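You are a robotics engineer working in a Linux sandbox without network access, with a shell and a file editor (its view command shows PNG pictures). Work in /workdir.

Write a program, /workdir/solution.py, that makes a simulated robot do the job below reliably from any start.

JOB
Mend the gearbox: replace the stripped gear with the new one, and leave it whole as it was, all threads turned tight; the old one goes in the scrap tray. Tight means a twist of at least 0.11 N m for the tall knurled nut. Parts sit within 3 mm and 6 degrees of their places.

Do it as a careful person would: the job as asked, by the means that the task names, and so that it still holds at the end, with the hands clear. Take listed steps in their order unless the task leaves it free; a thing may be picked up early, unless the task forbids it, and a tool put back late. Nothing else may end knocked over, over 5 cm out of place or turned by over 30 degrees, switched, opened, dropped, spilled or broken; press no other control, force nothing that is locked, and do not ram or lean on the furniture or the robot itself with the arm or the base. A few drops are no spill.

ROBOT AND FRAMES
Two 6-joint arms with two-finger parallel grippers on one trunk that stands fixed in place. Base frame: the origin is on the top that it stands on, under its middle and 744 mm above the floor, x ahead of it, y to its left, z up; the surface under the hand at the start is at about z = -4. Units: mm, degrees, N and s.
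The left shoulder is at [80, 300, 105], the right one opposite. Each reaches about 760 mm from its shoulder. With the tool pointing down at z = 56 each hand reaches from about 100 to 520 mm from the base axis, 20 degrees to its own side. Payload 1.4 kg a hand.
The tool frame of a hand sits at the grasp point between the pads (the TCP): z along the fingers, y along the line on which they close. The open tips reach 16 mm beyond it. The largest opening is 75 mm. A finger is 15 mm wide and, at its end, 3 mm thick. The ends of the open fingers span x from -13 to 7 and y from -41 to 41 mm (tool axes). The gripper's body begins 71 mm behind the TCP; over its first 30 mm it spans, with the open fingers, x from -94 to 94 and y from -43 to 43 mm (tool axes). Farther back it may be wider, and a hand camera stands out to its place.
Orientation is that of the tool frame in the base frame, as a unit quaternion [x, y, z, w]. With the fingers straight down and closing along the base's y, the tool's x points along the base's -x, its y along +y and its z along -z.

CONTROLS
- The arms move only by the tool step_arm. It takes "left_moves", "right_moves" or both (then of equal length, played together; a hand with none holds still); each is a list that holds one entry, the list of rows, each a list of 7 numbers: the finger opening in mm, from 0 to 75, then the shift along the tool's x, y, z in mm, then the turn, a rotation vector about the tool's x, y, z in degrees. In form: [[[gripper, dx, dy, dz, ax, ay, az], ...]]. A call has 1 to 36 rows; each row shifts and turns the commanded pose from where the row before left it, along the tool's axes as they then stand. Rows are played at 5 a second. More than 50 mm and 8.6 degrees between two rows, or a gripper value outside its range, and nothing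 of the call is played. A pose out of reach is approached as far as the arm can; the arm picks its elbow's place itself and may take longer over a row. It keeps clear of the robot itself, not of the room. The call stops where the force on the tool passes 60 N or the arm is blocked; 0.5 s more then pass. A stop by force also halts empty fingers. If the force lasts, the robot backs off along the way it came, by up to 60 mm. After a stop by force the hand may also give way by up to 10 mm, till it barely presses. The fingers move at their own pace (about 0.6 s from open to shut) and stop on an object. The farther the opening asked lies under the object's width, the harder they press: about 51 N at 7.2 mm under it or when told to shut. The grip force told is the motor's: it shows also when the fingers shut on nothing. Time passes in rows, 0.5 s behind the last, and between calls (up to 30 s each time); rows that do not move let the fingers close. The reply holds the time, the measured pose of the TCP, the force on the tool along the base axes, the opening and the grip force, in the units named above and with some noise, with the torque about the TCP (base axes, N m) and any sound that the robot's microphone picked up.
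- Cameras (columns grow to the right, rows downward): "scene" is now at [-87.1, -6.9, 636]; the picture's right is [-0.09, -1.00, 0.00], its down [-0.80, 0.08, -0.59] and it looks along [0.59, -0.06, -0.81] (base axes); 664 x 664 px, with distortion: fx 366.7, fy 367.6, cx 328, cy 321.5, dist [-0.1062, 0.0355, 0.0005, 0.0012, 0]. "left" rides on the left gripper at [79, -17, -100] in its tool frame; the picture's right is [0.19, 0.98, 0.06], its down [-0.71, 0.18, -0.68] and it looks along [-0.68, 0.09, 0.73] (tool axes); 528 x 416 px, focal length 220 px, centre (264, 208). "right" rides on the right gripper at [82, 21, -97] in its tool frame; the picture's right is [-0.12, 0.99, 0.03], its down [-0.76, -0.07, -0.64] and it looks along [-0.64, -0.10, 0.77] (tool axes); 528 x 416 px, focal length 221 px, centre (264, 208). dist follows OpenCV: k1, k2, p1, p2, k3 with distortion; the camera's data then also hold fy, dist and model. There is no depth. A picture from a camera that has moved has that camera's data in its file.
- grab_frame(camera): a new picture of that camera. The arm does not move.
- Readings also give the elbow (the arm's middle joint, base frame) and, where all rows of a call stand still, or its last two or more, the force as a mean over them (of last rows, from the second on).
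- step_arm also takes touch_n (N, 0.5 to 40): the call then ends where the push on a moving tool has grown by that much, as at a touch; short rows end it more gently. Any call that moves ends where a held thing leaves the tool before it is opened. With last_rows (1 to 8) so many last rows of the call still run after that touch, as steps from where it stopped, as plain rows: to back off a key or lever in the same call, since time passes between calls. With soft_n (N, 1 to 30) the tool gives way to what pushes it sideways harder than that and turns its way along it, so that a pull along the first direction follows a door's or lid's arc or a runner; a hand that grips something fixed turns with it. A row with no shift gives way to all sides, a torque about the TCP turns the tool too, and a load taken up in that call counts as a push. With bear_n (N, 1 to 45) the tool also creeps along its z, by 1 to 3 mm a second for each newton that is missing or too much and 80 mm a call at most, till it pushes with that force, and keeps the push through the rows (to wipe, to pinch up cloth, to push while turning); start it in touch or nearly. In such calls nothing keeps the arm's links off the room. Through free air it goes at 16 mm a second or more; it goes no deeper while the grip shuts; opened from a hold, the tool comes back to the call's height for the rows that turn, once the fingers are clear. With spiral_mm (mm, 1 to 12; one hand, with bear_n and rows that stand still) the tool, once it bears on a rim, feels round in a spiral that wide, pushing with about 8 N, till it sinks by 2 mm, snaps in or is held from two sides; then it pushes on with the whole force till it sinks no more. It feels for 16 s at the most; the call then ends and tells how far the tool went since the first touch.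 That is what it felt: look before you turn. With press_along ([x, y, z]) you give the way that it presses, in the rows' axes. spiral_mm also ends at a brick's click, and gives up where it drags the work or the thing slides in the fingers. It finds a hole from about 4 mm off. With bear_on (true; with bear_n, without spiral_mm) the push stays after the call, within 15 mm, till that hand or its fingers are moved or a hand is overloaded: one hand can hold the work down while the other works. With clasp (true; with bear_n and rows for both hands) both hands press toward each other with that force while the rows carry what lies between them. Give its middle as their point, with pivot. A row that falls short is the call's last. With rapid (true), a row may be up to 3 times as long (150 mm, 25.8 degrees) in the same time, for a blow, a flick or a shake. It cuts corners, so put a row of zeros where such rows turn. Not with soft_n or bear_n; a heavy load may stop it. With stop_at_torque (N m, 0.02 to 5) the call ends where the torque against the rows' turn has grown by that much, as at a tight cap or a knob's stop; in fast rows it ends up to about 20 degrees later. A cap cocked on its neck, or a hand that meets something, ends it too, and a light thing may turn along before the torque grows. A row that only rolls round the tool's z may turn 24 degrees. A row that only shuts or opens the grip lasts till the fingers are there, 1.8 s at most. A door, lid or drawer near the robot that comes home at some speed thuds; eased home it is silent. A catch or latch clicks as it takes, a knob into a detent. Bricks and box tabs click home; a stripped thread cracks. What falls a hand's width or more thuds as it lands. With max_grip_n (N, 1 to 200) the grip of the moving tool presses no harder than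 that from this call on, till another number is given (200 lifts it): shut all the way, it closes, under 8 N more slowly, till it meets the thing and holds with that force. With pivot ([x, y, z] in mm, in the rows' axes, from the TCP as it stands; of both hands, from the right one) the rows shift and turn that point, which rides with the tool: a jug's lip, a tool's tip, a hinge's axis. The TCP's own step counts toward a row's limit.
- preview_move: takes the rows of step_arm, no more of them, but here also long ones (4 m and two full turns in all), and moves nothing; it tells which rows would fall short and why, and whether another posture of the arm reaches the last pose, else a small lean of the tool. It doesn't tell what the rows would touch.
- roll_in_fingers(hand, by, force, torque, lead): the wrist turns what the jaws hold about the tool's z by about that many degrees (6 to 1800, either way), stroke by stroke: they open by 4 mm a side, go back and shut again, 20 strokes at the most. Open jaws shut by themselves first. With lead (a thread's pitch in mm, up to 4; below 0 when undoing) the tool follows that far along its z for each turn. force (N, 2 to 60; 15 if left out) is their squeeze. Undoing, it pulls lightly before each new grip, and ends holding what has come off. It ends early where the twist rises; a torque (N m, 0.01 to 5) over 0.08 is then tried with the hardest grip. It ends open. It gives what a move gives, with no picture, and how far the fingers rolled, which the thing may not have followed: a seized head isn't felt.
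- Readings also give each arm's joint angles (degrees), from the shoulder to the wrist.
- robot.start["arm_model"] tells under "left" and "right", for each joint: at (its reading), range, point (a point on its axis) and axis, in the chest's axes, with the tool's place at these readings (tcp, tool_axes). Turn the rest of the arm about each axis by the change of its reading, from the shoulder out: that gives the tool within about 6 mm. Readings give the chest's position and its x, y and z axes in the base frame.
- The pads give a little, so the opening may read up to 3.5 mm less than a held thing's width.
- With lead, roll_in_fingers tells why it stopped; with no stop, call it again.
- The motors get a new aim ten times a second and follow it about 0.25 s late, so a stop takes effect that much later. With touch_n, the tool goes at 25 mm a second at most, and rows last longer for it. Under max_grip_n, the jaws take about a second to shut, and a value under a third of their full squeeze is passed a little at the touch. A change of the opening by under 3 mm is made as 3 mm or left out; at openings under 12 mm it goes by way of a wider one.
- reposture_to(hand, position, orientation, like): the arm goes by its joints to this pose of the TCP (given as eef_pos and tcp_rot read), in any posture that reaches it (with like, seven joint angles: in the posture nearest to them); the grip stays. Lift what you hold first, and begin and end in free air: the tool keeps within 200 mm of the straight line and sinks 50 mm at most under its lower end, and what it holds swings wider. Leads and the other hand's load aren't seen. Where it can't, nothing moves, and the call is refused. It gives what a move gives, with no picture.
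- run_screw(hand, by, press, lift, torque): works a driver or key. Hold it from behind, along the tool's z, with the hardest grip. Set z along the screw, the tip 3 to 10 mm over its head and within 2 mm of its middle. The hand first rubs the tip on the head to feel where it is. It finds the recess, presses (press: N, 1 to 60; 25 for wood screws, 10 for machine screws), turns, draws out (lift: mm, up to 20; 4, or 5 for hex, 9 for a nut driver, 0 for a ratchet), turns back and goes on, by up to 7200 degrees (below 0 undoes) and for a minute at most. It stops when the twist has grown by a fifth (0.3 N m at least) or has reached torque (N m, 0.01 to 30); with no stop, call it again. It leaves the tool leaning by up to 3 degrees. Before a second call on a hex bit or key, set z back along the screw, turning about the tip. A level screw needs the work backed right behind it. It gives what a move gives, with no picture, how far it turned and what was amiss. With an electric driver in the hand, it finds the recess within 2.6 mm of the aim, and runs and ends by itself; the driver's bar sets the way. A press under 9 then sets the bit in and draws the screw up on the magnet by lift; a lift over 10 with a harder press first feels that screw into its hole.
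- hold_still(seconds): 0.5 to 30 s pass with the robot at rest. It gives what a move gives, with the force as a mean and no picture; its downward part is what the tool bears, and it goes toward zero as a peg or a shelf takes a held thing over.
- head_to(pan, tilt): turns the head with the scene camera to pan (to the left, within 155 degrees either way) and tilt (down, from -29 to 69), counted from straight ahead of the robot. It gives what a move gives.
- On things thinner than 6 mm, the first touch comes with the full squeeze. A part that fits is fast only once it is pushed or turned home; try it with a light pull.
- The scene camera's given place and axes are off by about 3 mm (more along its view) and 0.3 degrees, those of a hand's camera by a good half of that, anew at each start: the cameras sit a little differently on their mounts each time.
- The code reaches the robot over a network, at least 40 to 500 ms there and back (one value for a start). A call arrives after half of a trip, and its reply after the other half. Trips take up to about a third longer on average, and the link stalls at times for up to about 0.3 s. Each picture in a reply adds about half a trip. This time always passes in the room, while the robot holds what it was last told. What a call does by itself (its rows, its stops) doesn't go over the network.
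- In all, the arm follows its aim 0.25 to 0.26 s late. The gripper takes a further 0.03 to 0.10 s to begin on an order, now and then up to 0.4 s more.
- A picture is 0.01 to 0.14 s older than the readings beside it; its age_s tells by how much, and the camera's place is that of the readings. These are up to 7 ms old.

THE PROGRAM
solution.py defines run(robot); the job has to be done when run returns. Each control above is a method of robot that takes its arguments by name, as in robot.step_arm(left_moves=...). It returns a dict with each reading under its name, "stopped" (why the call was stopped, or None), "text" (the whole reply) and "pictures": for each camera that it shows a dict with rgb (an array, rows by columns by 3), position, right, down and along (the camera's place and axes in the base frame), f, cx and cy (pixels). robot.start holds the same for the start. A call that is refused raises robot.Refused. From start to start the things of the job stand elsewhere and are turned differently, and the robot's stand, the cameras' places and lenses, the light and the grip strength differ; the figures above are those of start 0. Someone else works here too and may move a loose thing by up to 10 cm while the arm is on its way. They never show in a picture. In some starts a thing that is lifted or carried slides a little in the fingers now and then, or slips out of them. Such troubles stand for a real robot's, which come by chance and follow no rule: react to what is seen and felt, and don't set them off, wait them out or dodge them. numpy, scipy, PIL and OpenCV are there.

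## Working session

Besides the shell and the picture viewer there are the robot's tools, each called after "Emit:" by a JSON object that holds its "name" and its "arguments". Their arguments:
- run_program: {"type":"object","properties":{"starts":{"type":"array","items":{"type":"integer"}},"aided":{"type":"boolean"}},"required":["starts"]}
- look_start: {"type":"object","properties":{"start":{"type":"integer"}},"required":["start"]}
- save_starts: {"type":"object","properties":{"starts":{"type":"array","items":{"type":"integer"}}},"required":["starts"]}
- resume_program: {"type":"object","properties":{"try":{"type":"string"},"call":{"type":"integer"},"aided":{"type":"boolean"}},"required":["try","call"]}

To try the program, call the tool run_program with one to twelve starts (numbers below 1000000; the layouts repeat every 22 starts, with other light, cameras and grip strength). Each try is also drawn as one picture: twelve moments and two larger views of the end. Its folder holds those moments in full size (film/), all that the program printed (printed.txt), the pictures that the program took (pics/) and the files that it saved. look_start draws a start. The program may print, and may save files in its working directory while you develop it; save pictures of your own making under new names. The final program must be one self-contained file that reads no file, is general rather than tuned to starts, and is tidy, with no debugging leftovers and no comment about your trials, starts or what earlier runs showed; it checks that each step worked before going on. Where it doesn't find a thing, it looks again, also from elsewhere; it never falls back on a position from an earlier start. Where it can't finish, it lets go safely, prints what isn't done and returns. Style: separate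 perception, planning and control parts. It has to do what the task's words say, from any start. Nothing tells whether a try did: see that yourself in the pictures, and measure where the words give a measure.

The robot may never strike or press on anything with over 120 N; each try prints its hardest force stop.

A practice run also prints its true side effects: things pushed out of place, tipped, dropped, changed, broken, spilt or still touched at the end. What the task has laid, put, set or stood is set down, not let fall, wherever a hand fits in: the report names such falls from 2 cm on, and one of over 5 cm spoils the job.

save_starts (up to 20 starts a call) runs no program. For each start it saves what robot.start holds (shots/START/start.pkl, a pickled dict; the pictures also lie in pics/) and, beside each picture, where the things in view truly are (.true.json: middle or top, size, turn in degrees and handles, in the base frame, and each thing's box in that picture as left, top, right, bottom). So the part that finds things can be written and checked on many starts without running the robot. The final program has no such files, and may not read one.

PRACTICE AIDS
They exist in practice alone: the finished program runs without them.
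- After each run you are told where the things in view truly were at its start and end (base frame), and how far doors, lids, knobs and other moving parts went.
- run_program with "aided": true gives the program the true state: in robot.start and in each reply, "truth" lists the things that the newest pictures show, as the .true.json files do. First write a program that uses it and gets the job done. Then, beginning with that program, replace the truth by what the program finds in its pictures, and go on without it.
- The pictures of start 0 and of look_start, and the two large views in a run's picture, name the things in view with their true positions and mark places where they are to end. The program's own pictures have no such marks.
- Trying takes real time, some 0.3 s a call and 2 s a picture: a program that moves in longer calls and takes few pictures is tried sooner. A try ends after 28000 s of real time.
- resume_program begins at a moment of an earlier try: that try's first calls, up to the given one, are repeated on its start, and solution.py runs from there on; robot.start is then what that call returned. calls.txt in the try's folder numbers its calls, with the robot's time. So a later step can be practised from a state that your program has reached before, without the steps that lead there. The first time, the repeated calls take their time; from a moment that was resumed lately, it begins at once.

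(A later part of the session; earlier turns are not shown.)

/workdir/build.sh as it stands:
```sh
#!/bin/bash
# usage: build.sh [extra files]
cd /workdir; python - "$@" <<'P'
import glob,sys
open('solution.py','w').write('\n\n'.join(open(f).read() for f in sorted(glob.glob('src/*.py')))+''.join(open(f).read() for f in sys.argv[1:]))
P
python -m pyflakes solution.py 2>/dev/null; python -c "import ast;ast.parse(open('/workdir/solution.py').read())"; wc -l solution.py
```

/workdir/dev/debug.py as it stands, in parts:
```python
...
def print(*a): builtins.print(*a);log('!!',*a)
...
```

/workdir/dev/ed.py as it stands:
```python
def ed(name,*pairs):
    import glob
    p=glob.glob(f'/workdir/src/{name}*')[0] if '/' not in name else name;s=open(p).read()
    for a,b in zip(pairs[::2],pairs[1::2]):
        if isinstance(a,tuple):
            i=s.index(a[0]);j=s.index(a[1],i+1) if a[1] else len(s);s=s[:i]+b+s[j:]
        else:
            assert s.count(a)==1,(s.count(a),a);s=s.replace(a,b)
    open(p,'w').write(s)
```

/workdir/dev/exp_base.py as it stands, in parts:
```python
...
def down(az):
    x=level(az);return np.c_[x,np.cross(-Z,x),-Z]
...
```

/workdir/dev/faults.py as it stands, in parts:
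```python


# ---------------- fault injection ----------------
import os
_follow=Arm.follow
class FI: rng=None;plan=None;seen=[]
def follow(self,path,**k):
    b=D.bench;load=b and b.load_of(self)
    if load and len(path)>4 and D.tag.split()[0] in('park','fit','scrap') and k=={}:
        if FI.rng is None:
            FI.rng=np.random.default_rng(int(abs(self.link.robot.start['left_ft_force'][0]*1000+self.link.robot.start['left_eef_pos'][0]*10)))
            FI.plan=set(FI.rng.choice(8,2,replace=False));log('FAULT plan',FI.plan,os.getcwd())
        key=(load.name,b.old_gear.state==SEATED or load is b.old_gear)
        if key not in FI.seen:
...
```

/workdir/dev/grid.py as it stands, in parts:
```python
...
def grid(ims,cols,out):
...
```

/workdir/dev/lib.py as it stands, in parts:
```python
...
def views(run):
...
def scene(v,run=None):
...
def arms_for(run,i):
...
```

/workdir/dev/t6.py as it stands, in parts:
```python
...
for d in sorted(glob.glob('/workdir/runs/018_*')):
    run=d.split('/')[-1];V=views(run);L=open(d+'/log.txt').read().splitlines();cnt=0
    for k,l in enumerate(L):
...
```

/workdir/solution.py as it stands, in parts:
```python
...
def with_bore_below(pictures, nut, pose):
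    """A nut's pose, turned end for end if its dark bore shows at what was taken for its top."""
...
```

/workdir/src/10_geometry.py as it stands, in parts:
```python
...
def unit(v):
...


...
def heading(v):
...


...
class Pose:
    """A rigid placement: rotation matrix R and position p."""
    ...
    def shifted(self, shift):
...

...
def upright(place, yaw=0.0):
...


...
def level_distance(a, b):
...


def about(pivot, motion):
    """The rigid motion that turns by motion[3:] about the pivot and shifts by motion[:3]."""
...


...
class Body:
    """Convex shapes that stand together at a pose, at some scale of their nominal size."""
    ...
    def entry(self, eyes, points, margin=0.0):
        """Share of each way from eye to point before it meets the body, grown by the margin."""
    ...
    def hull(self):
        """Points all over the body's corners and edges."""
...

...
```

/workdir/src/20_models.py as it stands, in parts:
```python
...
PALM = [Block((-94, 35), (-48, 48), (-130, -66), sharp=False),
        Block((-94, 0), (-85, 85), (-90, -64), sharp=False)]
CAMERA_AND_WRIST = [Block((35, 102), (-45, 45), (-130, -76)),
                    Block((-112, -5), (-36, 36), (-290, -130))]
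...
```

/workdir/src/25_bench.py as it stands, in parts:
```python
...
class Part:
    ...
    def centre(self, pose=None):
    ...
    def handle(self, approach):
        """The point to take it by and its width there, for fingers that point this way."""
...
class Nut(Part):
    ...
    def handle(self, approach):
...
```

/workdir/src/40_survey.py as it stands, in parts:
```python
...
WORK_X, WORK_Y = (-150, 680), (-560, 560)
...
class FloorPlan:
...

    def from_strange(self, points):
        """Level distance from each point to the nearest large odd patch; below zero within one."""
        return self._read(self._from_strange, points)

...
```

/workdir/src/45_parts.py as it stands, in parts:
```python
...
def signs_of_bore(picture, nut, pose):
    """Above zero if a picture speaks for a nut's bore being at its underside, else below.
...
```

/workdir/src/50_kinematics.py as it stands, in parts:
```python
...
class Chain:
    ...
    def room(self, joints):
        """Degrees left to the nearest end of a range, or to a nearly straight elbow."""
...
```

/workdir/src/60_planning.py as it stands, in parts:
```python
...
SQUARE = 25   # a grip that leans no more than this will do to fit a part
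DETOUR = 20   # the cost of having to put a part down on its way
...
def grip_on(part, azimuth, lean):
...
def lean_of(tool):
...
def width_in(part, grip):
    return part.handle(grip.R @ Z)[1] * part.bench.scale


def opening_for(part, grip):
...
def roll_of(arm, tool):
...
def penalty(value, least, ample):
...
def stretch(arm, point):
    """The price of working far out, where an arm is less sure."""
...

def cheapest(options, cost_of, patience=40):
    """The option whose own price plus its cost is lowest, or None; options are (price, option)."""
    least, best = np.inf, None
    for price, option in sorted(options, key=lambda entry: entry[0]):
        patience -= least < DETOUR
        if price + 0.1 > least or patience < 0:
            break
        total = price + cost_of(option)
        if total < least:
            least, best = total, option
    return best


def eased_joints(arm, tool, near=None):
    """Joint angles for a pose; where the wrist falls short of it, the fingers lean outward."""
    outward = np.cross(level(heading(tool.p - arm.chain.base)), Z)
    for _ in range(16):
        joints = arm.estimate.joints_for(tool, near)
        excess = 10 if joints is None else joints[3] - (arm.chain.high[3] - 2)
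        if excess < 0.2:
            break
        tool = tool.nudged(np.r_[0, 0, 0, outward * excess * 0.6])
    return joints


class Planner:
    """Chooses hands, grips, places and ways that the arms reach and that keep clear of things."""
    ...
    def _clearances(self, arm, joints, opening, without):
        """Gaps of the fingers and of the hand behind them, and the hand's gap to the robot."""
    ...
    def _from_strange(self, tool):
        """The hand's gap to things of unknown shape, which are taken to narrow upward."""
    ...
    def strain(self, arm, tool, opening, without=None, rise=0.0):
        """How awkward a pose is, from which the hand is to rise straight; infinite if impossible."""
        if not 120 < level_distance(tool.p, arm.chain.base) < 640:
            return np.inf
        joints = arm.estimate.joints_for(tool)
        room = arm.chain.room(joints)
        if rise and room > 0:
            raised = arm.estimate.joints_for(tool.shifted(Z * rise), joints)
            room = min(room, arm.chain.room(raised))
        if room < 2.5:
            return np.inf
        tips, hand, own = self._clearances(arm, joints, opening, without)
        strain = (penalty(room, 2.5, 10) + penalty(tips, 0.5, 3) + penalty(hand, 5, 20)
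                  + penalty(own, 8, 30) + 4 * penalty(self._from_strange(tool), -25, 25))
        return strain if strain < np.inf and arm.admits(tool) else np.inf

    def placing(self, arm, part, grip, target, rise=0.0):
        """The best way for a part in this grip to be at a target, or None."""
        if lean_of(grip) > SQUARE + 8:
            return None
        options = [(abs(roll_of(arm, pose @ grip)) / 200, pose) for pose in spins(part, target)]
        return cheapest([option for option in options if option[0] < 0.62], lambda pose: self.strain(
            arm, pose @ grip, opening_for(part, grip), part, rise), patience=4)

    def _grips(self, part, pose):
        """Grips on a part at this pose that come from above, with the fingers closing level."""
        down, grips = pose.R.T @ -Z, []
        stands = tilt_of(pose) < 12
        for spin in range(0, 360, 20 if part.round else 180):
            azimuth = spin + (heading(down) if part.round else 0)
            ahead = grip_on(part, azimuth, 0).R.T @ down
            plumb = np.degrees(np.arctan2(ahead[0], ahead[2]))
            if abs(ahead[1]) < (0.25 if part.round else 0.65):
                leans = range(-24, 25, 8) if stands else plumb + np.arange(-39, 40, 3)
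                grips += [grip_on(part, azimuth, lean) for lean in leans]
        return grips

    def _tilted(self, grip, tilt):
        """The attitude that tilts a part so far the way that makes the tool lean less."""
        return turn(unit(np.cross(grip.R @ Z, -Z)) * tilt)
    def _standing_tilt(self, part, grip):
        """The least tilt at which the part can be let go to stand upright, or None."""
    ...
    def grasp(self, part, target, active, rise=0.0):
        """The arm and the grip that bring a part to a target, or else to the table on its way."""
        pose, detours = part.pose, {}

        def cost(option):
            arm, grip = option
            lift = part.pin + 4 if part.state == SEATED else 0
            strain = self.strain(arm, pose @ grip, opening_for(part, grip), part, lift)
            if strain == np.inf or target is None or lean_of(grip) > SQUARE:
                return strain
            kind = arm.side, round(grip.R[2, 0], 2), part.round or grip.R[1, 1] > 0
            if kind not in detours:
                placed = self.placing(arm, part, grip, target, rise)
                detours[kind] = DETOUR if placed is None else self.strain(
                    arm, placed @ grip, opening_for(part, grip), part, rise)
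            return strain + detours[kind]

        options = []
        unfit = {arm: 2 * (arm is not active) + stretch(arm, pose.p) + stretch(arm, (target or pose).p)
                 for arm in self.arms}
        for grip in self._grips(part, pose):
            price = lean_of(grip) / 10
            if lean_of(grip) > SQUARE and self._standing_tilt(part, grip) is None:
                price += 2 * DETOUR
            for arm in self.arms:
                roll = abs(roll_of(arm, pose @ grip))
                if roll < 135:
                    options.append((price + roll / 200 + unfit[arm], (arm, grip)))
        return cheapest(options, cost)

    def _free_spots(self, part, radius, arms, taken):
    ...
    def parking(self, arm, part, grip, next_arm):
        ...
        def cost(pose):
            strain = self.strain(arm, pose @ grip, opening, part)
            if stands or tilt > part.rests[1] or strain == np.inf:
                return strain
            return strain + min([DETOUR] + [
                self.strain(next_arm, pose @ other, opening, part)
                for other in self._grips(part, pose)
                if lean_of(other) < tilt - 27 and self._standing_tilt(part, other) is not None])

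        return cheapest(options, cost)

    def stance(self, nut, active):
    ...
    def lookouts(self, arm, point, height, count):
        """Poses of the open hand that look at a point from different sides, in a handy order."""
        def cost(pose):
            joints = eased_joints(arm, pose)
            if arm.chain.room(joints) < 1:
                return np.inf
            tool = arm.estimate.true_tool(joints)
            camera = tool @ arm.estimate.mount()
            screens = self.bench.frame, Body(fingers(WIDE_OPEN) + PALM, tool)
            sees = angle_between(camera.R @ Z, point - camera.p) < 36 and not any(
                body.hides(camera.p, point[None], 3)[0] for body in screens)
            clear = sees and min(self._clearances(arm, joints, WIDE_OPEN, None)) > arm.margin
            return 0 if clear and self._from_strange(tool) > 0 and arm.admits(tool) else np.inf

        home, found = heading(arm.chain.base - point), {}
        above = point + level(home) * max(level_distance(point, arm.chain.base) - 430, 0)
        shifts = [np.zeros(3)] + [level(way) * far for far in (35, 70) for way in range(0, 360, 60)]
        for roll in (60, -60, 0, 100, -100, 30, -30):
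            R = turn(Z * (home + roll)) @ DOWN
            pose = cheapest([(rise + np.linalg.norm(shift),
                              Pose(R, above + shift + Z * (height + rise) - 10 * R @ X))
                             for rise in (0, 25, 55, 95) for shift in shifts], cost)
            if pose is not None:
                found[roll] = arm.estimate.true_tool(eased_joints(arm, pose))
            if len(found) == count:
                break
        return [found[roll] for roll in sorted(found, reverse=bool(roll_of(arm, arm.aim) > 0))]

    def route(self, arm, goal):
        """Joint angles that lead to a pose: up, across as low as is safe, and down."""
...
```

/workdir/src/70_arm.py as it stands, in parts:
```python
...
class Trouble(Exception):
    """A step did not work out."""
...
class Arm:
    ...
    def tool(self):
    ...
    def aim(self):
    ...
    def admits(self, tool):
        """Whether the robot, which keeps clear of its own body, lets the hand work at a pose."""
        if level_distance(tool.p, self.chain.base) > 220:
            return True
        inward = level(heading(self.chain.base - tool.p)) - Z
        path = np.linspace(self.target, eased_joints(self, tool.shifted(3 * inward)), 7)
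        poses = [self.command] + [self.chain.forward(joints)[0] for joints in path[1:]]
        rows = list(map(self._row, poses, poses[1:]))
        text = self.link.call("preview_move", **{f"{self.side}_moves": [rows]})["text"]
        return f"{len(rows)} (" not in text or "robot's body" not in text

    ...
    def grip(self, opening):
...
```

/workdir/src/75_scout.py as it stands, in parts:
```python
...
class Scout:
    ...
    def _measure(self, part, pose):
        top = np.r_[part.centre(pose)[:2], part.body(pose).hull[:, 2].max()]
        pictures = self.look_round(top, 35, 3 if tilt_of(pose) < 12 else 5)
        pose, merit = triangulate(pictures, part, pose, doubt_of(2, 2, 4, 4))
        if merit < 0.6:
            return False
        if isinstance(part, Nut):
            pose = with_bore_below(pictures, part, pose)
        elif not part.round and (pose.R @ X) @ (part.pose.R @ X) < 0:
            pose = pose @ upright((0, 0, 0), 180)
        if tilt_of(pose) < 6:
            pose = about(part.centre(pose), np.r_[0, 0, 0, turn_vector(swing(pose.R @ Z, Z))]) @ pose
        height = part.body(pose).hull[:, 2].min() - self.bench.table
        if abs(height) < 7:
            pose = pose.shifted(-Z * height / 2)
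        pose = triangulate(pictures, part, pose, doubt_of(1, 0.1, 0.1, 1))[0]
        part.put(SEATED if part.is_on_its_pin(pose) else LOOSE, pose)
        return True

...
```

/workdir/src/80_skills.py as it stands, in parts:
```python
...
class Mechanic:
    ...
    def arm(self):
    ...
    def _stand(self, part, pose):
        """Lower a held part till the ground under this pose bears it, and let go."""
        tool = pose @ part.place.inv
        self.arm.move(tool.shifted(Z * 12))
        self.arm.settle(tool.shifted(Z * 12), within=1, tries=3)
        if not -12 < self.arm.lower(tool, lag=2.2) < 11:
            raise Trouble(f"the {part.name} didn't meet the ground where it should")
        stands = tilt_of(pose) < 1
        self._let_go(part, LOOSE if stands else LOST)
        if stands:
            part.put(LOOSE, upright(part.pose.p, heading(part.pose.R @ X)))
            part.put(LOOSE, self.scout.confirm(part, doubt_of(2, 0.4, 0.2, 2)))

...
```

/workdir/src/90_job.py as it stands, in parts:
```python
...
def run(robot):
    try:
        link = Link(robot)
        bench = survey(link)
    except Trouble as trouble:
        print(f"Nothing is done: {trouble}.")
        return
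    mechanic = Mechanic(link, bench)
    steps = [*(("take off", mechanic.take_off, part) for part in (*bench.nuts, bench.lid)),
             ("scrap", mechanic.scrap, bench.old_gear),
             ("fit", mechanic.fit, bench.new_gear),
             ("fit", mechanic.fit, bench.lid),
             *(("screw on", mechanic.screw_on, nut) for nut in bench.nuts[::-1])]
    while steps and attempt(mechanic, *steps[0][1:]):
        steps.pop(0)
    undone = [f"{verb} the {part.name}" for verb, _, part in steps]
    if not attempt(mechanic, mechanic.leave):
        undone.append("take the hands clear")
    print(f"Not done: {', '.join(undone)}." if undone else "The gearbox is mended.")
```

```bash
cd /workdir/dev; grep "FAULT now" ../runs/018_*/log.txt | sed 's/..\/runs\/018_//; s/\/log.txt//; s/  */ /g' | cut -c1-140; python - <<'E'
from ed import ed
ed('75',"""        if isinstance(part, Nut):
            pose = with_bore_below(pictures, part, pose)
""","""        if isinstance(part, Nut) and sum(signs_of_bore(one, part, pose) for one in pictures) < 0:
            pose = pose @ about(part.centre(Pose()), np.r_[0, 0, 0, 180 * X])
""")
ed('70',"""        if level_distance(tool.p, self.chain.base) > 220:
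            return True
""","")
ed('40',"""    def from_strange(""","""    def shun(self, point):
        \"\"\"Take it that the table isn't bare at a point after all.\"\"\"
        self._bare_round = np.minimum(self._bare_round, level_distance(self.places, point) - 30)

    def from_strange(""")
ed('60',
"""    return part.handle(grip.R @ Z)[1] * part.bench.scale
""","""    by_the_ends = abs(grip.R[2, 1]) > 0.7
    return (2 * part.middle if by_the_ends else part.handle(grip.R @ Z)[1]) * part.bench.scale
""",
('def cheapest(','def eased_joints'),'''def cheapest(options, cost_of, allowed, patience=40):
    """The allowed option whose price plus its cost is lowest, or None; from (price, option) pairs."""
    least, best = np.inf, None
    for price, option in sorted(options, key=lambda entry: entry[0]):
        patience -= least < DETOUR
        if price + 0.1 > least or patience < 0:
            break
        total = price + cost_of(option)
        if total < least and allowed(option):
            least, best = total, option
    return best


''',
"""        strain = (penalty(room, 2.5, 10) + penalty(tips, 0.5, 3) + penalty(hand, 5, 20)
                  + penalty(own, 8, 30) + 4 * penalty(self._from_strange(tool), -25, 25))
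        return strain if strain < np.inf and arm.admits(tool) else np.inf
""","""        return (penalty(room, 2.5, 10) + penalty(tips, 0.5, 3) + 2 * penalty(hand, 3, 18)
                + 2 * penalty(own, 3, 28) + 6 * penalty(self._from_strange(tool), -35, 25))
""",
"""        return cheapest([option for option in options if option[0] < 0.62], lambda pose: self.strain(
            arm, pose @ grip, opening_for(part, grip), part, rise), patience=4)
""","""        return cheapest(
            [option for option in options if option[0] < 0.62],
            lambda pose: self.strain(arm, pose @ grip, opening_for(part, grip), part, rise),
            lambda pose: arm.admits(pose @ grip), patience=4)
""",
"leans = range(-24, 25, 8) if stands","leans = range(-40, 41, 8) if stands",
"""                grips += [grip_on(part, azimuth, lean) for lean in leans]
""","""                grips += [grip_on(part, azimuth, lean) for lean in leans]
        if isinstance(part, Nut) and abs(down[2]) < 0.3:
            grips += [grip_on(part, heading(down) + slant, 90) @ upright((0, 0, 0), roll)
                      for slant in range(-30, 31, 10) for roll in (-90, 90)]
""",
"""            price = lean_of(grip) / 10
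            if lean_of(grip) > SQUARE and self._standing_tilt(part, grip) is None:
                price += 2 * DETOUR
""","""            price = lean_of(grip) / 10
            if lean_of(grip) > SQUARE:
                price += DETOUR * (3 if self._standing_tilt(part, grip) is None else 1)
""",
"""unfit[arm], (arm, grip)))
        return cheapest(options, cost)
""","""unfit[arm], (arm, grip)))
        return cheapest(options, cost, lambda option: option[0].admits(pose @ option[1]))
""",
"""is not None])

        return cheapest(options, cost)
""","""is not None])

        return cheapest(options, cost, lambda pose: arm.admits(pose @ grip))
""",
" and arm.admits(tool) else np.inf"," else np.inf",
"for shift in shifts], cost)","for shift in shifts], cost, arm.admits)")
ed('80',"""            raise Trouble(f"the {part.name} didn't meet""","""            self.bench.floor_plan.shun(pose.p)
            raise Trouble(f"the {part.name} didn't meet""")
ed('90',"""    steps = [*((""","""    steps = [("find", mechanic.scout.find, bench.new_gear),
             *((""")
E
sed -i 's/self.link.robot.start\[.left_ft_force.\]\[0\]\*1000+/SEED+self.link.robot.start["left_ft_force"][0]*1000+/' faults.py; sed -i 's/^import os/import os;SEED=0/' faults.py; cd ..; ./build.sh dev/debug.py dev/faults.py
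```

```text
start11: 76 119s FAULT now outer nut held [ 71.6 -37.7 90.6] tilt 0 | true-est [ 60.5 2.8 -82.6] tilt 90
start16: 175 336s FAULT now inner nut held [-75.7 78.5 100.3] tilt 0 | true-est [ 24.4 30.7 -92.3] tilt 90
start17: 80 142s FAULT now outer nut held [114.3 -39. 55.4] tilt 0 | true-est [ -2.9 24.3 -47.4] tilt 90
start18: 196 316s FAULT now stripped gear held [ 30.2 3.1 117. ] tilt 2 | true-est [-42.7 5.6 -50. ] tilt 141
start18: 579 857s FAULT now outer nut held [ 91.2 -42.9 83.3] tilt 0 | true-est [-17.5 31. -76.3] tilt 90
start25: 187 312s FAULT now lid held [ -4.3 -111.7 92. ] tilt 0 | true-est [ 1.9 -5.6 -77. ] tilt 0
start25: 304 493s FAULT now lid held [ -2.6 -13.7 118.9] tilt 0 | true-est [ -0.3 -1.7 -36.9] tilt 0
start29: 185 313s FAULT now inner nut held [-30.4 111.3 100.5] tilt 0 | true-est [ 25.9 16.9 -92.5] tilt 90
start29: 538 776s FAULT now outer nut held [ 89.8 -4.7 118. ] tilt 0 | true-est [ -8.4 20.5 -110. ] tilt 90
start34: 163 260s FAULT now inner nut held [ 70.3 -66. 44. ] tilt 0 | true-est [ -0.2 -1.9 -30. ] tilt 0
start34: 510 674s FAULT now outer nut held [115.7 -50.7 41.2] tilt 0 | true-est [-20.6 -19.7 -33.2] tilt 90
start6: 198 315s FAULT now stripped gear held [13.8 19.2 90.4] tilt 0 | true-est [-15.2 -8.1 -17.4] tilt 24
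start6: 313 478s FAULT now lid held [ -18.3 -102.5 120.1] tilt 0 | true-est [ 3. 2.2 -105.1] tilt 0
start8: 77 126s FAULT now outer nut held [95.1 16.1 90.7] tilt 0 | true-est [-16.5 -17.3 -82.7] tilt 90
start9: 238 389s FAULT now stripped gear held [ 35.2 10.2 116. ] tilt 3 | true-est [-35. -12.2 -49. ] tilt 123
2257 solution.py
```

Emit:
{"name": "run_program", "arguments": {"starts": [8,9,11,16,17,18,29,36,37,40,41,42], "aided": true}}

```text
start 8: the program ran to its end; ended at 54 s after 38 calls; force stops 0; side effects: none; picture: runs/019_start8/film.png
truly, at the start (base frame, mm): new gear middle [172.0, -117.0, 2.0], turned -82.0 degrees; gearbox lid middle [255.0, 15.0, 72.0], turned -94.0 degrees; tall knurled nut middle [258.0, 62.0, 75.0], turned -94.0 degrees; tall knurled nut middle [251.0, -31.0, 76.0], turned -153.0 degrees; scrap top [290.0, -179.0, -6.0], turned 18.0 degrees; scrap tray middle [290.0, -179.0, 4.0], turned 18.0 degrees; gearbox leaflet middle [522.0, -49.0, 118.0], turned -103.0 degrees
truly, at the end (base frame, mm): new gear middle [172.0, -117.0, 2.0], turned -82.0 degrees; gearbox lid middle [255.0, 15.0, 72.0], turned -94.0 degrees; tall knurled nut middle [258.0, 62.0, 75.0], turned -94.0 degrees; tall knurled nut middle [251.0, -31.0, 76.0], turned -153.0 degrees; scrap top [290.0, -179.0, -6.0], turned 18.0 degrees; scrap tray middle [290.0, -179.0, 4.0], turned 18.0 degrees; gearbox leaflet middle [522.0, -49.0, 118.0], turned -103.0 degrees
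Trouble: there is no clear way for the left hand.
Trouble: there is no clear way for the left hand.
Trouble: there is no clear way for the left hand.
Trouble: there is no clear way for the left hand.
Trouble: there is no clear way for the left hand.
Trouble: there is no clear way for the left hand.
Trouble: there is no clear way for the left hand.
Trouble: there is no clear way for the left hand.
Trouble: there is no clear way for the left hand.
Not done: find the new gear, take off the outer nut, take off the inner nut, take off the lid, scrap the stripped gear, fit the new gear, fit the lid, screw on the inner nut, screw on the outer nut.

start 9: the program ran to its end; ended at 1231 s after 966 calls; force stops 0; side effects: none; picture: runs/019_start9/film.png
truly, at the start (base frame, mm): new gear middle [225.0, -4.0, 8.0], turned 69.0 degrees; gearbox lid middle [310.0, 70.0, 75.0], turned -96.0 degrees; tall knurled nut middle [315.0, 115.0, 78.0], turned 63.0 degrees; tall knurled nut middle [305.0, 25.0, 78.0], turned -96.0 degrees; scrap top [339.0, -98.0, 0.0], turned 87.0 degrees; scrap tray middle [339.0, -98.0, 10.0], turned 87.0 degrees; gearbox leaflet middle [567.0, 15.0, 134.0], turned -92.0 degrees
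truly, at the end (base frame, mm): gearbox lid middle [310.0, 70.0, 75.0], turned -97.0 degrees; tall knurled nut middle [315.0, 115.0, 78.0], turned -135.0 degrees; tall knurled nut middle [305.0, 25.0, 78.0], turned -148.0 degrees; stripped gear middle [338.0, -100.0, 11.0], turned 127.0 degrees; scrap top [339.0, -98.0, 0.0], turned 87.0 degrees; scrap tray middle [339.0, -98.0, 10.0], turned 87.0 degrees; gearbox leaflet middle [567.0, 15.0, 134.0], turned -92.0 degrees
Trouble: the held thing left the tool.
Trouble: the stripped gear didn't meet the ground where it should.
The inner nut is tight, at 0.64 N m.
Trouble: the held thing left the tool.
The outer nut is tight, at 0.44 N m.
The gearbox is mended.

start 11: the program ran to its end; ended at 508 s after 403 calls; force stops 0; side effects: none; picture: runs/019_start11/film.png
truly, at the start (base frame, mm): new gear middle [209.0, 88.0, 10.0], turned 0.0 degrees; gearbox lid middle [332.0, 87.0, 79.0], turned -94.0 degrees; tall knurled nut middle [335.0, 134.0, 82.0], turned -94.0 degrees; tall knurled nut middle [329.0, 41.0, 84.0], turned 109.0 degrees; scrap top [330.0, -128.0, 2.0], turned -133.0 degrees; scrap tray middle [330.0, -128.0, 12.0], turned -133.0 degrees; gearbox leaflet middle [604.0, -26.0, 135.0], turned -88.0 degrees
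truly, at the end (base frame, mm): new gear middle [116.0, 104.0, 10.0], turned 0.0 degrees; gearbox lid middle [199.0, -7.0, 12.0], turned -64.0 degrees; tall knurled nut middle [246.0, 144.0, 12.0], turned 127.0 degrees; tall knurled nut middle [273.0, -79.0, 12.0], turned 161.0 degrees; stripped gear middle [305.0, 338.0, 10.0], turned -5.0 degrees; scrap top [330.0, -128.0, 2.0], turned -133.0 degrees; scrap tray middle [330.0, -128.0, 12.0], turned -133.0 degrees; gearbox leaflet middle [604.0, -26.0, 135.0], turned -88.0 degrees
Trouble: the held thing left the tool.
Trouble: there is no clear way for the left hand.
Trouble: there is no clear way for the left hand.
Trouble: there is no clear way for the left hand.
Trouble: there is no clear way for the left hand.
Trouble: there is no clear way for the left hand.
Trouble: there is no clear way for the left hand.
Not done: scrap the stripped gear, fit the new gear, fit the lid, screw on the inner nut, screw on the outer nut.

start 16: the program ran to its end; ended at 796 s after 508 calls; force stops 0; side effects: none; picture: runs/019_start16/film.png
truly, at the start (base frame, mm): new gear middle [180.0, 75.0, 6.0], turned -126.0 degrees; gearbox lid middle [267.0, 126.0, 78.0], turned -85.0 degrees; tall knurled nut middle [262.0, 174.0, 81.0], turned 38.0 degrees; tall knurled nut middle [271.0, 79.0, 81.0], turned -85.0 degrees; scrap top [272.0, -48.0, -2.0], turned -98.0 degrees; gearbox leaflet middle [537.0, 199.0, 118.0], turned -93.0 degrees; scrap tray middle [272.0, -48.0, 8.0], turned -98.0 degrees
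truly, at the end (base frame, mm): new gear middle [180.0, 75.0, 6.0], turned -126.0 degrees; gearbox lid middle [267.0, 126.0, 78.0], turned -85.0 degrees; tall knurled nut middle [417.0, 202.0, 2.0], turned 126.0 degrees; tall knurled nut middle [396.0, 85.0, 8.0], turned -7.0 degrees; scrap top [272.0, -48.0, -2.0], turned -98.0 degrees; gearbox leaflet middle [537.0, 199.0, 118.0], turned -93.0 degrees; scrap tray middle [272.0, -48.0, 8.0], turned -98.0 degrees
Trouble: the held thing left the tool.
Trouble: no hand gets at the inner nut.
Trouble: no hand gets at the inner nut.
Trouble: no hand gets at the inner nut.
Trouble: no hand gets at the inner nut.
Trouble: no hand gets at the inner nut.
Not done: take off the inner nut, take off the lid, scrap the stripped gear, fit the new gear, fit the lid, screw on the inner nut, screw on the outer nut.

start 17: the program ran to its end; ended at 1272 s after 917 calls; force stops 0; side effects: none; picture: runs/019_start17/film.png
truly, at the start (base frame, mm): new gear middle [172.0, -29.0, 4.0], turned 65.0 degrees; gearbox lid middle [304.0, 128.0, 73.0], turned -84.0 degrees; tall knurled nut middle [299.0, 175.0, 76.0], turned -84.0 degrees; tall knurled nut middle [309.0, 82.0, 76.0], turned -84.0 degrees; scrap top [387.0, -30.0, -4.0], turned 65.0 degrees; gearbox leaflet middle [602.0, 166.0, 126.0], turned -91.0 degrees; scrap tray middle [387.0, -30.0, 6.0], turned 65.0 degrees
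truly, at the end (base frame, mm): gearbox lid middle [304.0, 129.0, 73.0], turned -85.0 degrees; tall knurled nut middle [299.0, 175.0, 76.0], turned 19.0 degrees; tall knurled nut middle [309.0, 82.0, 76.0], turned 108.0 degrees; stripped gear middle [388.0, -23.0, 7.0], turned -58.0 degrees; scrap top [387.0, -30.0, -4.0], turned 65.0 degrees; gearbox leaflet middle [602.0, 166.0, 126.0], turned -91.0 degrees; scrap tray middle [387.0, -30.0, 6.0], turned 65.0 degrees
Trouble: the held thing left the tool.
Trouble: the held thing left the tool.
Trouble: the stripped gear isn't in the tray.
Trouble: the stripped gear isn't where it should be.
The inner nut is tight, at 0.31 N m.
The outer nut is tight, at 0.18 N m.
The gearbox is mended.

start 18: the program ran to its end; ended at 1213 s after 933 calls; force stops 0; side effects: none; picture: runs/019_start18/film.png
truly, at the start (base frame, mm): new gear middle [187.0, 34.0, 9.0], turned -142.0 degrees; gearbox lid middle [300.0, 90.0, 76.0], turned -93.0 degrees; tall knurled nut middle [302.0, 135.0, 81.0], turned 176.0 degrees; tall knurled nut middle [297.0, 45.0, 81.0], turned -135.0 degrees; scrap top [286.0, -58.0, 2.0], turned -94.0 degrees; scrap tray middle [286.0, -58.0, 12.0], turned -94.0 degrees; gearbox leaflet middle [545.0, 36.0, 133.0], turned -108.0 degrees
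truly, at the end (base frame, mm): gearbox lid middle [299.0, 90.0, 76.0], turned -94.0 degrees; tall knurled nut middle [302.0, 135.0, 79.0], turned 135.0 degrees; tall knurled nut middle [297.0, 45.0, 79.0], turned 141.0 degrees; stripped gear middle [289.0, -59.0, 13.0], turned -121.0 degrees; scrap top [286.0, -58.0, 2.0], turned -94.0 degrees; scrap tray middle [286.0, -58.0, 12.0], turned -94.0 degrees; gearbox leaflet middle [545.0, 36.0, 133.0], turned -108.0 degrees
Trouble: the held thing left the tool.
The inner nut is tight, at 0.60 N m.
Trouble: the held thing left the tool.
The outer nut is tight, at 0.52 N m.
The gearbox is mended.

start 29: the program ran to its end; ended at 1239 s after 999 calls; force stops 0; side effects: none; picture: runs/019_start29/film.png
truly, at the start (base frame, mm): new gear middle [367.0, 88.0, 5.0], turned 80.0 degrees; gearbox lid middle [269.0, 116.0, 76.0], turned -91.0 degrees; tall knurled nut middle [270.0, 163.0, 79.0], turned -91.0 degrees; tall knurled nut middle [267.0, 68.0, 79.0], turned -91.0 degrees; scrap top [369.0, -94.0, -3.0], turned -91.0 degrees; scrap tray middle [369.0, -94.0, 6.0], turned -91.0 degrees; gearbox leaflet middle [557.0, 73.0, 127.0], turned -98.0 degrees
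truly, at the end (base frame, mm): gearbox lid middle [268.0, 116.0, 76.0], turned -92.0 degrees; tall knurled nut middle [270.0, 163.0, 79.0], turned 47.0 degrees; tall knurled nut middle [267.0, 68.0, 79.0], turned 123.0 degrees; stripped gear middle [372.0, -95.0, 8.0], turned 10.0 degrees; scrap top [369.0, -94.0, -3.0], turned -91.0 degrees; scrap tray middle [369.0, -94.0, 6.0], turned -91.0 degrees; gearbox leaflet middle [557.0, 73.0, 127.0], turned -98.0 degrees
Trouble: the held thing left the tool.
The inner nut is tight, at 0.66 N m.
Trouble: the held thing left the tool.
The outer nut is tight, at 0.65 N m.
The gearbox is mended.

start 36: the program ran to its end; ended at 1503 s after 953 calls; force stops 0; side effects: none; picture: runs/019_start36/film.png
truly, at the start (base frame, mm): new gear middle [103.0, -8.0, 7.0], turned 141.0 degrees; gearbox lid middle [212.0, 54.0, 76.0], turned -96.0 degrees; tall knurled nut middle [217.0, 99.0, 80.0], turned -14.0 degrees; tall knurled nut middle [208.0, 8.0, 80.0], turned 177.0 degrees; scrap top [271.0, -84.0, -1.0], turned 92.0 degrees; scrap tray middle [271.0, -84.0, 9.0], turned 92.0 degrees; gearbox leaflet middle [458.0, -70.0, 119.0], turned -98.0 degrees
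truly, at the end (base frame, mm): gearbox lid middle [212.0, 54.0, 76.0], turned -96.0 degrees; tall knurled nut middle [217.0, 99.0, 79.0], turned -178.0 degrees; tall knurled nut middle [208.0, 8.0, 79.0], turned -148.0 degrees; stripped gear middle [272.0, -83.0, 11.0], turned -58.0 degrees; scrap top [271.0, -82.0, -1.0], turned 93.0 degrees; scrap tray middle [271.0, -82.0, 9.0], turned 93.0 degrees; gearbox leaflet middle [439.0, -109.0, 119.0], turned -94.0 degrees
Trouble: the held thing left the tool.
Trouble: the held thing left the tool.
Trouble: the fingers met something on their way to the inner nut.
The inner nut is tight, at 0.26 N m.
The outer nut is tight, at 0.39 N m.
The gearbox is mended.

start 37: the program ran to its end; ended at 1414 s after 971 calls; force stops 0; side effects: none; picture: runs/019_start37/film.png
truly, at the start (base frame, mm): new gear middle [167.0, -6.0, 8.0], turned -28.0 degrees; gearbox lid middle [232.0, 113.0, 80.0], turned -85.0 degrees; tall knurled nut middle [228.0, 161.0, 82.0], turned -85.0 degrees; tall knurled nut middle [237.0, 66.0, 82.0], turned -85.0 degrees; scrap top [305.0, -20.0, 0.0], turned -82.0 degrees; gearbox leaflet middle [507.0, 102.0, 125.0], turned -93.0 degrees; scrap tray middle [305.0, -20.0, 9.0], turned -82.0 degrees
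truly, at the end (base frame, mm): gearbox lid middle [232.0, 114.0, 80.0], turned -85.0 degrees; tall knurled nut middle [228.0, 161.0, 82.0], turned -142.0 degrees; tall knurled nut middle [111.0, -83.0, 10.0], turned -104.0 degrees; stripped gear middle [305.0, -19.0, 12.0], turned -93.0 degrees; scrap top [305.0, -20.0, 0.0], turned -82.0 degrees; gearbox leaflet middle [507.0, 102.0, 125.0], turned -93.0 degrees; scrap tray middle [305.0, -20.0, 9.0], turned -82.0 degrees
Trouble: the held thing left the tool.
The inner nut is tight, at 0.30 N m.
Trouble: the held thing left the tool.
Trouble: there is no clear way for the left hand.
Trouble: there is no clear way for the left hand.
Trouble: there is no clear way for the left hand.
Trouble: there is no clear way for the left hand.
Trouble: there is no clear way for the left hand.
Not done: screw on the outer nut.

start 40: the program ran to its end; ended at 1652 s after 1460 calls; force stops 0; side effects: none; picture: runs/019_start40/film.png
truly, at the start (base frame, mm): new gear middle [187.0, 34.0, 9.0], turned -142.0 degrees; gearbox lid middle [300.0, 90.0, 76.0], turned -93.0 degrees; tall knurled nut middle [302.0, 135.0, 81.0], turned 176.0 degrees; tall knurled nut middle [297.0, 45.0, 81.0], turned -135.0 degrees; scrap top [286.0, -58.0, 2.0], turned -94.0 degrees; scrap tray middle [286.0, -58.0, 12.0], turned -94.0 degrees; gearbox leaflet middle [545.0, 36.0, 133.0], turned -108.0 degrees
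truly, at the end (base frame, mm): new gear middle [187.0, 34.0, 9.0], turned -142.0 degrees; gearbox lid middle [300.0, 90.0, 76.0], turned -93.0 degrees; tall knurled nut middle [295.0, 357.0, 5.0], turned -83.0 degrees; tall knurled nut middle [159.0, -46.0, 11.0], turned -60.0 degrees; scrap top [286.0, -58.0, 2.0], turned -94.0 degrees; scrap tray middle [286.0, -58.0, 12.0], turned -94.0 degrees; gearbox leaflet middle [549.0, 31.0, 133.0], turned -107.0 degrees
Trouble: the held thing left the tool.
Trouble: the inner nut isn't to be found.
Trouble: the inner nut isn't to be found.
Trouble: the inner nut isn't to be found.
Trouble: the inner nut isn't to be found.
Trouble: the left hand fell short of its aim.
Not done: take off the inner nut, take off the lid, scrap the stripped gear, fit the new gear, fit the lid, screw on the inner nut, screw on the outer nut.

start 41: the program ran to its end; ended at 388 s after 224 calls; force stops 0; side effects: none; picture: runs/019_start41/film.png
truly, at the start (base frame, mm): new gear middle [265.0, 194.0, 4.0], turned 51.0 degrees; gearbox lid middle [251.0, 45.0, 73.0], turned -129.0 degrees; tall knurled nut middle [280.0, 81.0, 77.0], turned -40.0 degrees; tall knurled nut middle [222.0, 10.0, 77.0], turned 72.0 degrees; scrap top [108.0, -126.0, -3.0], turned 82.0 degrees; scrap tray middle [108.0, -126.0, 7.0], turned 82.0 degrees; gearbox leaflet middle [491.0, -81.0, 128.0], turned -138.0 degrees
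truly, at the end (base frame, mm): new gear middle [265.0, 194.0, 4.0], turned 51.0 degrees; gearbox lid middle [251.0, 45.0, 73.0], turned -129.0 degrees; tall knurled nut middle [280.0, 81.0, 77.0], turned -40.0 degrees; tall knurled nut middle [97.0, -46.0, 0.0], turned 9.0 degrees; scrap top [108.0, -126.0, -3.0], turned 82.0 degrees; scrap tray middle [108.0, -126.0, 7.0], turned 82.0 degrees; gearbox leaflet middle [491.0, -81.0, 128.0], turned -138.0 degrees
Trouble: the held thing left the tool.
Trouble: no hand gets at the outer nut.
Trouble: no hand gets at the outer nut.
Trouble: no hand gets at the outer nut.
Trouble: no hand gets at the outer nut.
Trouble: no hand gets at the outer nut.
Not done: take off the outer nut, take off the inner nut, take off the lid, scrap the stripped gear, fit the new gear, fit the lid, screw on the inner nut, screw on the outer nut.

start 42: the program ran to its end; ended at 567 s after 409 calls; force stops 0; side effects: sg lid is still touched; picture: runs/019_start42/film.png
truly, at the start (base frame, mm): new gear middle [414.0, 143.0, 7.0], turned -37.0 degrees; gearbox lid middle [314.0, 29.0, 78.0], turned -84.0 degrees; tall knurled nut middle [309.0, 76.0, 81.0], turned -84.0 degrees; tall knurled nut middle [319.0, -18.0, 81.0], turned -84.0 degrees; scrap top [434.0, -152.0, -1.0], turned -70.0 degrees; scrap tray middle [434.0, -152.0, 8.0], turned -70.0 degrees; gearbox leaflet middle [619.0, 103.0, 127.0], turned -79.0 degrees
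truly, at the end (base frame, mm): new gear middle [310.0, 39.0, 64.0], turned -25.0 degrees; gearbox lid middle [146.0, 28.0, 235.0], turned -82.0 degrees; tall knurled nut middle [240.0, -57.0, 9.0], turned -151.0 degrees; stripped gear middle [435.0, -152.0, 11.0], turned 0.0 degrees; scrap top [434.0, -152.0, -1.0], turned -70.0 degrees; scrap tray middle [434.0, -152.0, 8.0], turned -70.0 degrees
Trouble: the held thing left the tool.
Trouble: there is no room on the table for the lid.
Trouble: there is no room on the table for the lid.
Trouble: there is no room on the table for the lid.
Trouble: there is no clear way for the left hand.
Trouble: there is no clear way for the left hand.
Trouble: there is no clear way for the left hand.
Trouble: there is no clear way for the left hand.
Trouble: there is no clear way for the left hand.
Trouble: there is no clear way for the left hand.
Trouble: there is no clear way for the left hand.
Trouble: there is no clear way for the left hand.
Not done: fit the lid, screw on the inner nut, screw on the outer nut, take the hands clear.
```

```bash
cd /workdir/runs; for s in 8 11 37; do echo == $s; grep -v sight 019_start$s/log.txt | grep -m1 -B5 -A5 "no clear" | sed 's/  */ /g' | cut -c1-140; done; echo == 42;  sed -n '/FAULT drop/,$p' 019_start42/log.txt | grep -v " look\|sight" | head -16 | sed 's/  */ /g' | cut -c1-140; cd ../dev; cat > lf.py <<'E'
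from lib import *
for run in sys.argv[1:]:
  for d in sorted(glob.glob('/workdir/runs/'+run)):
    last={}
    for i,v in enumerate(views(d.split('/')[-1])):
        for t in v['truth'] or []:
            if 'leaflet' in t['name'] or t['name']=='scrap tray':
                c=np.array(t['centre']);l=last.get(t['name'])
                if l is not None and np.linalg.norm(c-l[0])>1.5: print(d[14:],t['name'],l[1],'->',v['n'],i,c-l[0],v['tag'])
                last[t['name']]=c,v['n']
E
python lf.py '01[3-9]_start[1-9]' '01[34789]_start??' 2>&1 | tail
```

```text
== 8
 10 15s look 0 left fix [-3.1 2.2 3.2 -0.9 1.2 -0.2] s 0.964 drift [-0.2 -0.3 -0.1]
 12 17s look 1 left fix [-0.4 0.2 -1. -0.1 0. 0.1] s 0.962 drift [ 0.1 -0.4 0.2]
 14 20s look 2 left fix [-0.5 0.1 1.5 -0. 0. -0. ] s 0.969 drift [-0.1 -0.3 0.2]
 19 24s look 3 left fix [ 1.9 -2.1 -3.1 0.3 0.1 0.1] s 0.963 drift [-0.2 0.1 -0. ]
 21 26s look 4 left NOFIX [ 0. -0. 0. 0. -0. 0.] s 0.963 drift [-0.1 -0.1 -0.1]
 21 26s !! Trouble: there is no clear way for the left hand.
 21 26s recover
 23 29s !! Trouble: there is no clear way for the left hand.
 23 29s recover
 25 31s !! Trouble: there is no clear way for the left hand.
 25 31s recover
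== 11
 347 460s _stand lid loose [ 102.8 -126.1 14.3] tilt 0 | true-est [ 0.5 -0. -0.3] tilt 0 w 24.6 
 347 460s scrap stripped gear
 352 460s grasp left lean 0 world 0 roll 3 at [325. 100.2 51.2] 
 354 464s look 55 left fix [-0.3 -0.9 0.6 -0.1 0.1 0.1] s 0.965 drift [ 0.2 0.3 -0. ]
 363 475s take stripped gear held [-9.6 -1.9 96.2] tilt 0 | true-est [-0.1 1.2 -0.2] tilt 0 w 14.6 
 365 475s !! Trouble: there is no clear way for the left hand.
 365 475s recover
 367 478s scrap stripped gear
 369 478s !! Trouble: there is no clear way for the left hand.
 369 478s recover
 371 481s scrap stripped gear
== 37
 622 911s look 57 left fix [ 0.7 0.4 0.4 -0.1 0. 0.1] s 0.982 drift [ 0.2 0. -0.1]
 624 914s look 58 left fix [ 0. 0. 0.1 -0. -0.1 0. ] s 0.982 drift [-0.1 0.1 0.1]
 624 914s look_round [325.1 252.9 20. ] 3 
 629 924s look 59 left fix [ 1.1 0.2 0.1 0. -0.3 0. ] s 0.982 drift [-0.4 0.1 0.1]
 631 926s look 60 left fix [-0.2 -0.3 0.5 -0.2 -0.1 -0. ] s 0.982 drift [-0.4 0.2 0.3]
 631 926s !! Trouble: there is no clear way for the left hand.
 631 926s recover
 633 930s fit outer nut
 640 940s look 61 left fix [ 0.3 1.3 -2.2 0.4 0. 0. ] s 0.982 drift [ 0.6 0.2 -0.2]
 642 943s look 62 left NOFIX [-0. -0. 0. -0. 0. 0.] s 0.982 drift [ 0.2 -0. 0.5]
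 644 945s look 63 left NOFIX [-0. -0. 0. -0. 0. 0.] s 0.982 drift [-0.4 0.5 0.8]
== 42
 336 461s FAULT drop lid held [-14.9 -38.5 106.9] tilt 0 | true-est [ 0.8 -0.3 0.1] tilt 0 11 15
 339 464s FAULT now lid held [-15. -38.3 106.9] tilt 0 | true-est [ 11.2 -122.2 -91.9] tilt 180
 339 464s !! Trouble: the held thing left the tool.
 339 464s recover
 342 468s fit lid
 369 503s _measure lid loose [ -5.5 -160.4 16.1] tilt 180 | true-est [ 1.7 -0.1 -1.1] tilt 180 cpu 1.7
 369 503s find lid loose [ -5.5 -160.4 16.1] tilt 180 | true-est [ 1.7 -0.1 -1.1] tilt 180 cpu 10.4
 374 503s grasp left lean 153 world 27 roll -13 at [155.3 21.5 24.9] 
 376 509s confirm lid moved [ 0.5 0.4 -0.3 0. -0. 0.3] 
 383 519s take lid held [ -7.5 -162.2 27.1] tilt 180 | true-est [ 1.4 -1.1 -0.1] tilt 180 w 16.8 
 383 519s park lid
 383 519s parking None cpu 1.5
 383 519s !! Trouble: there is no room on the table for the lid.
 383 519s recover
 385 523s fit lid
 385 523s park lid
019_start36 scrap tray 143 -> 158 22 [-3. -1.  0.] check_hold outer nut
019_start36 scrap tray 215 -> 233 33 [3. 3. 0.] look_round 
019_start36 gearbox leaflet 546 -> 565 76 [4. 1. 0.] look_round 
019_start36 gearbox leaflet 565 -> 567 77 [2. 0. 0.] look_round 
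019_start36 gearbox leaflet 578 -> 580 81 [-2. -7.  0.] look_round 
019_start36 gearbox leaflet 580 -> 582 82 [-20. -28.   0.] look_round 
019_start36 gearbox leaflet 582 -> 584 83 [-5. -6.  0.] look_round 
019_start40 gearbox leaflet 415 -> 417 82 [ 1. -2.  0.] look_round 
019_start40 gearbox leaflet 417 -> 419 83 [ 2. -2.  0.] look_round 
```

```bash
cd /workdir/dev; cat > t9.py <<'E'
from lib import *
ims=[]
for run,I in(('019_start36',(76,81,82)),('019_start40',(82,83))):
    V=views(run);pic,B=scene(V[I[0]],run);fp=B.floor_plan
    im=fp._colours[...,::-1].copy();im[(fp._from_strange<0)&(fp._from_strange>-4)]=(0,0,255);im=cv2.resize(im,None,fx=2,fy=2,interpolation=0)
    px=lambda p:(int((p[1]-WORK_Y[0])/1.5),int((p[0]-WORK_X[0])/1.5))
    t=[t for v in V for t in v['truth'] if 'leaflet' in t['name']][0];print(t)
    for i in I:
        v=V[i];T=Pose(*v['hands'][v['side']=='right'][0]);print(i,v['side'],T.p,Planner(B,[])._from_strange(T))
        for p in Body(PALM+CAMERA_AND_WRIST,T).hull[::2]: cv2.circle(im,px(p),0,(0,255,0))
    cv2.circle(im,px(t['centre']),4,(255,0,0),-1);ims.append(im[::-1,::-1][:480,50:-50])
grid(ims,2,'a.png')
E
python t9.py
```

```text
{'name': 'gearbox leaflet', 'centre': [458.0, -70.0, 119.0], 'size': [390.0, 179.0, 246.0], 'yaw': -98.0, 'tilt': 0, 'foot_top_z': [-4.0, 242.0]}
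76 left [407.9  196.48  94.1 ] 42.60036062649469
81 left [414.3  203.58  47.54] 5.302246518603994
82 left [407.23 196.49  45.77] 14.998045701764248
{'name': 'gearbox leaflet', 'centre': [545.0, 36.0, 133.0], 'size': [428.0, 196.0, 271.0], 'yaw': -108.0, 'tilt': 0, 'foot_top_z': [-2.0, 268.0]}
82 right [ 378.07 -122.3    95.24] 16.06040548030755
83 right [ 378.92 -135.12   89.76] 7.228772237212368
```

View /workdir/dev/a.png

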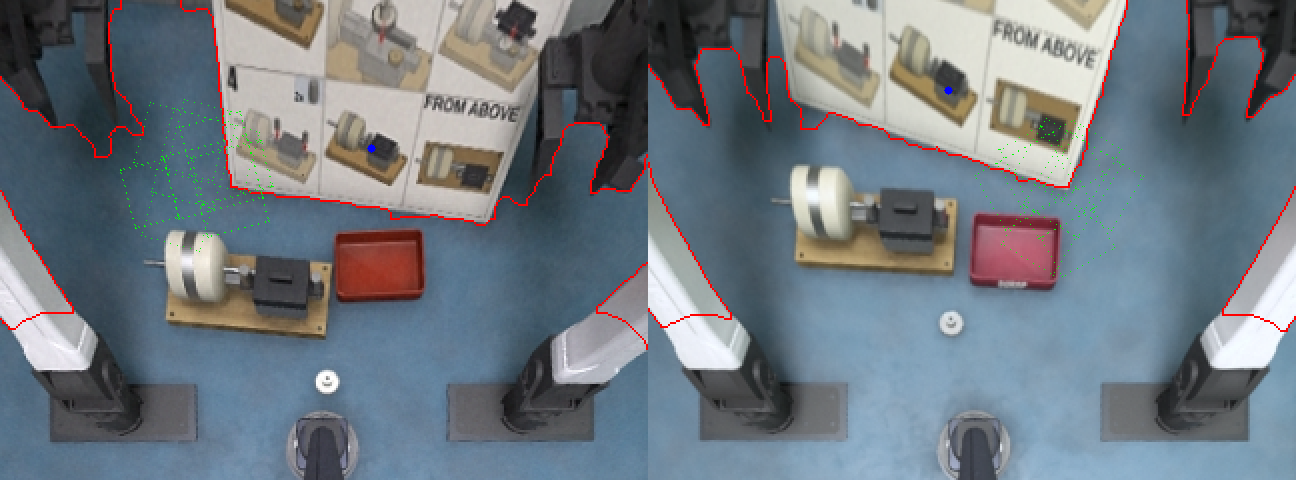

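```bash
cd /workdir/dev; python - <<'E'
from ed import ed
ed('60',('    def _from_strange','    def strain'),'''    def _from_strange(self, tool):
        """The hand's gap to things of unknown shape, which like the leaflet may lean back."""
        points = Body(PALM + CAMERA_AND_WRIST, tool).hull
        setback = 0.32 * (points[:, 2:] - self.bench.table) * unit(points * [1, 1, 0])
        return self.bench.floor_plan.from_strange(points - setback).min()

''',"6 * penalty(self._from_strange(tool), -35, 25)","4 * penalty(self._from_strange(tool), -5, 25)",
"self._from_strange(tool) > 0 else","self._from_strange(tool) > 12 else",
"max(self._from_strange(tool) + 20, 1)","max(self._from_strange(tool), 1)")
E
cat > t10.py <<'E'
from lib import *
def show(pl,a,goal):
    for h in (0,60,120):
        q0=eased_joints(a,a.aim.shifted(Z*h));q1=eased_joints(a,goal.shifted(Z*h))
        print(h,a.aim.p,goal.p,round(roll_of(a,a.aim)),round(roll_of(a,goal)),round(a.chain.room(q0)),round(a.chain.room(q1)),[round(min(pl._clearances(a,q,a.opening,None))) for q in np.linspace(q0,q1,10)] if q1 is not None else None)
    print(pl.route(a,goal) is not None)
for run,i,pt,h in(('019_start8',4,[172,-117,5],85),('019_start37',60,[111,-83,10],85)):
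    V=views(run);_,B=scene(V[i],run);arms=arms_for(run,i);pl=Planner(B,arms);a=arms[0]
    for g in pl.lookouts(a,np.array(pt,float),h,3):
        if pl.route(a,g) is None: show(pl,a,g)
run='019_start11';V=views(run);_,B=scene(V[55],run);arms=arms_for(run,55);pl=Planner(B,arms);a=arms[0];P=B.old_gear
tg=B.tray.pose.shifted(Z*4);_,g=pl.grasp(P,tg,a);show(pl,a,pl.placing(a,P,g,tg)@g);print(_.side,stretch(a,tg.p),stretch(arms[1],P.pose.p))
E
echo 'Arm.admits=lambda s,t:True' >> lib.py; python t10.py
```

```text
0 [146.22 -91.29  91.98] [198.06 -80.61  90.  ] -58 95 9 13 [19, 7, -24, -18, -21, -17, -8, -15, 4, 15]
60 [146.22 -91.29  91.98] [198.06 -80.61  90.  ] -58 95 3 2 [-2, -4, -16, -10, -13, -12, -2, -8, -3, 5]
120 [146.22 -91.29  91.98] [198.06 -80.61  90.  ] -58 95 11 4 [-8, -21, -6, 2, 9, -4, -13, -10, -19, -9]
False
0 [326.76  99.62 100.95] [ 325.75 -124.26   25.59] 3 105 16 13 [11, 7, 6, 8, 0, 14, 24, 14, 3, 4]
60 [326.76  99.62 100.95] [ 325.75 -124.26   25.59] 3 105 2 11 [40, 40, 40, 40, 39, 30, 40, 22, 12, -4]
120 [326.76  99.62 100.95] [ 325.75 -124.26   25.59] 3 105 2 7 [40, 40, 40, 40, 40, 40, 40, 24, 3, -18]
False
left 3.0327387241600348 1.9944684893480116
```

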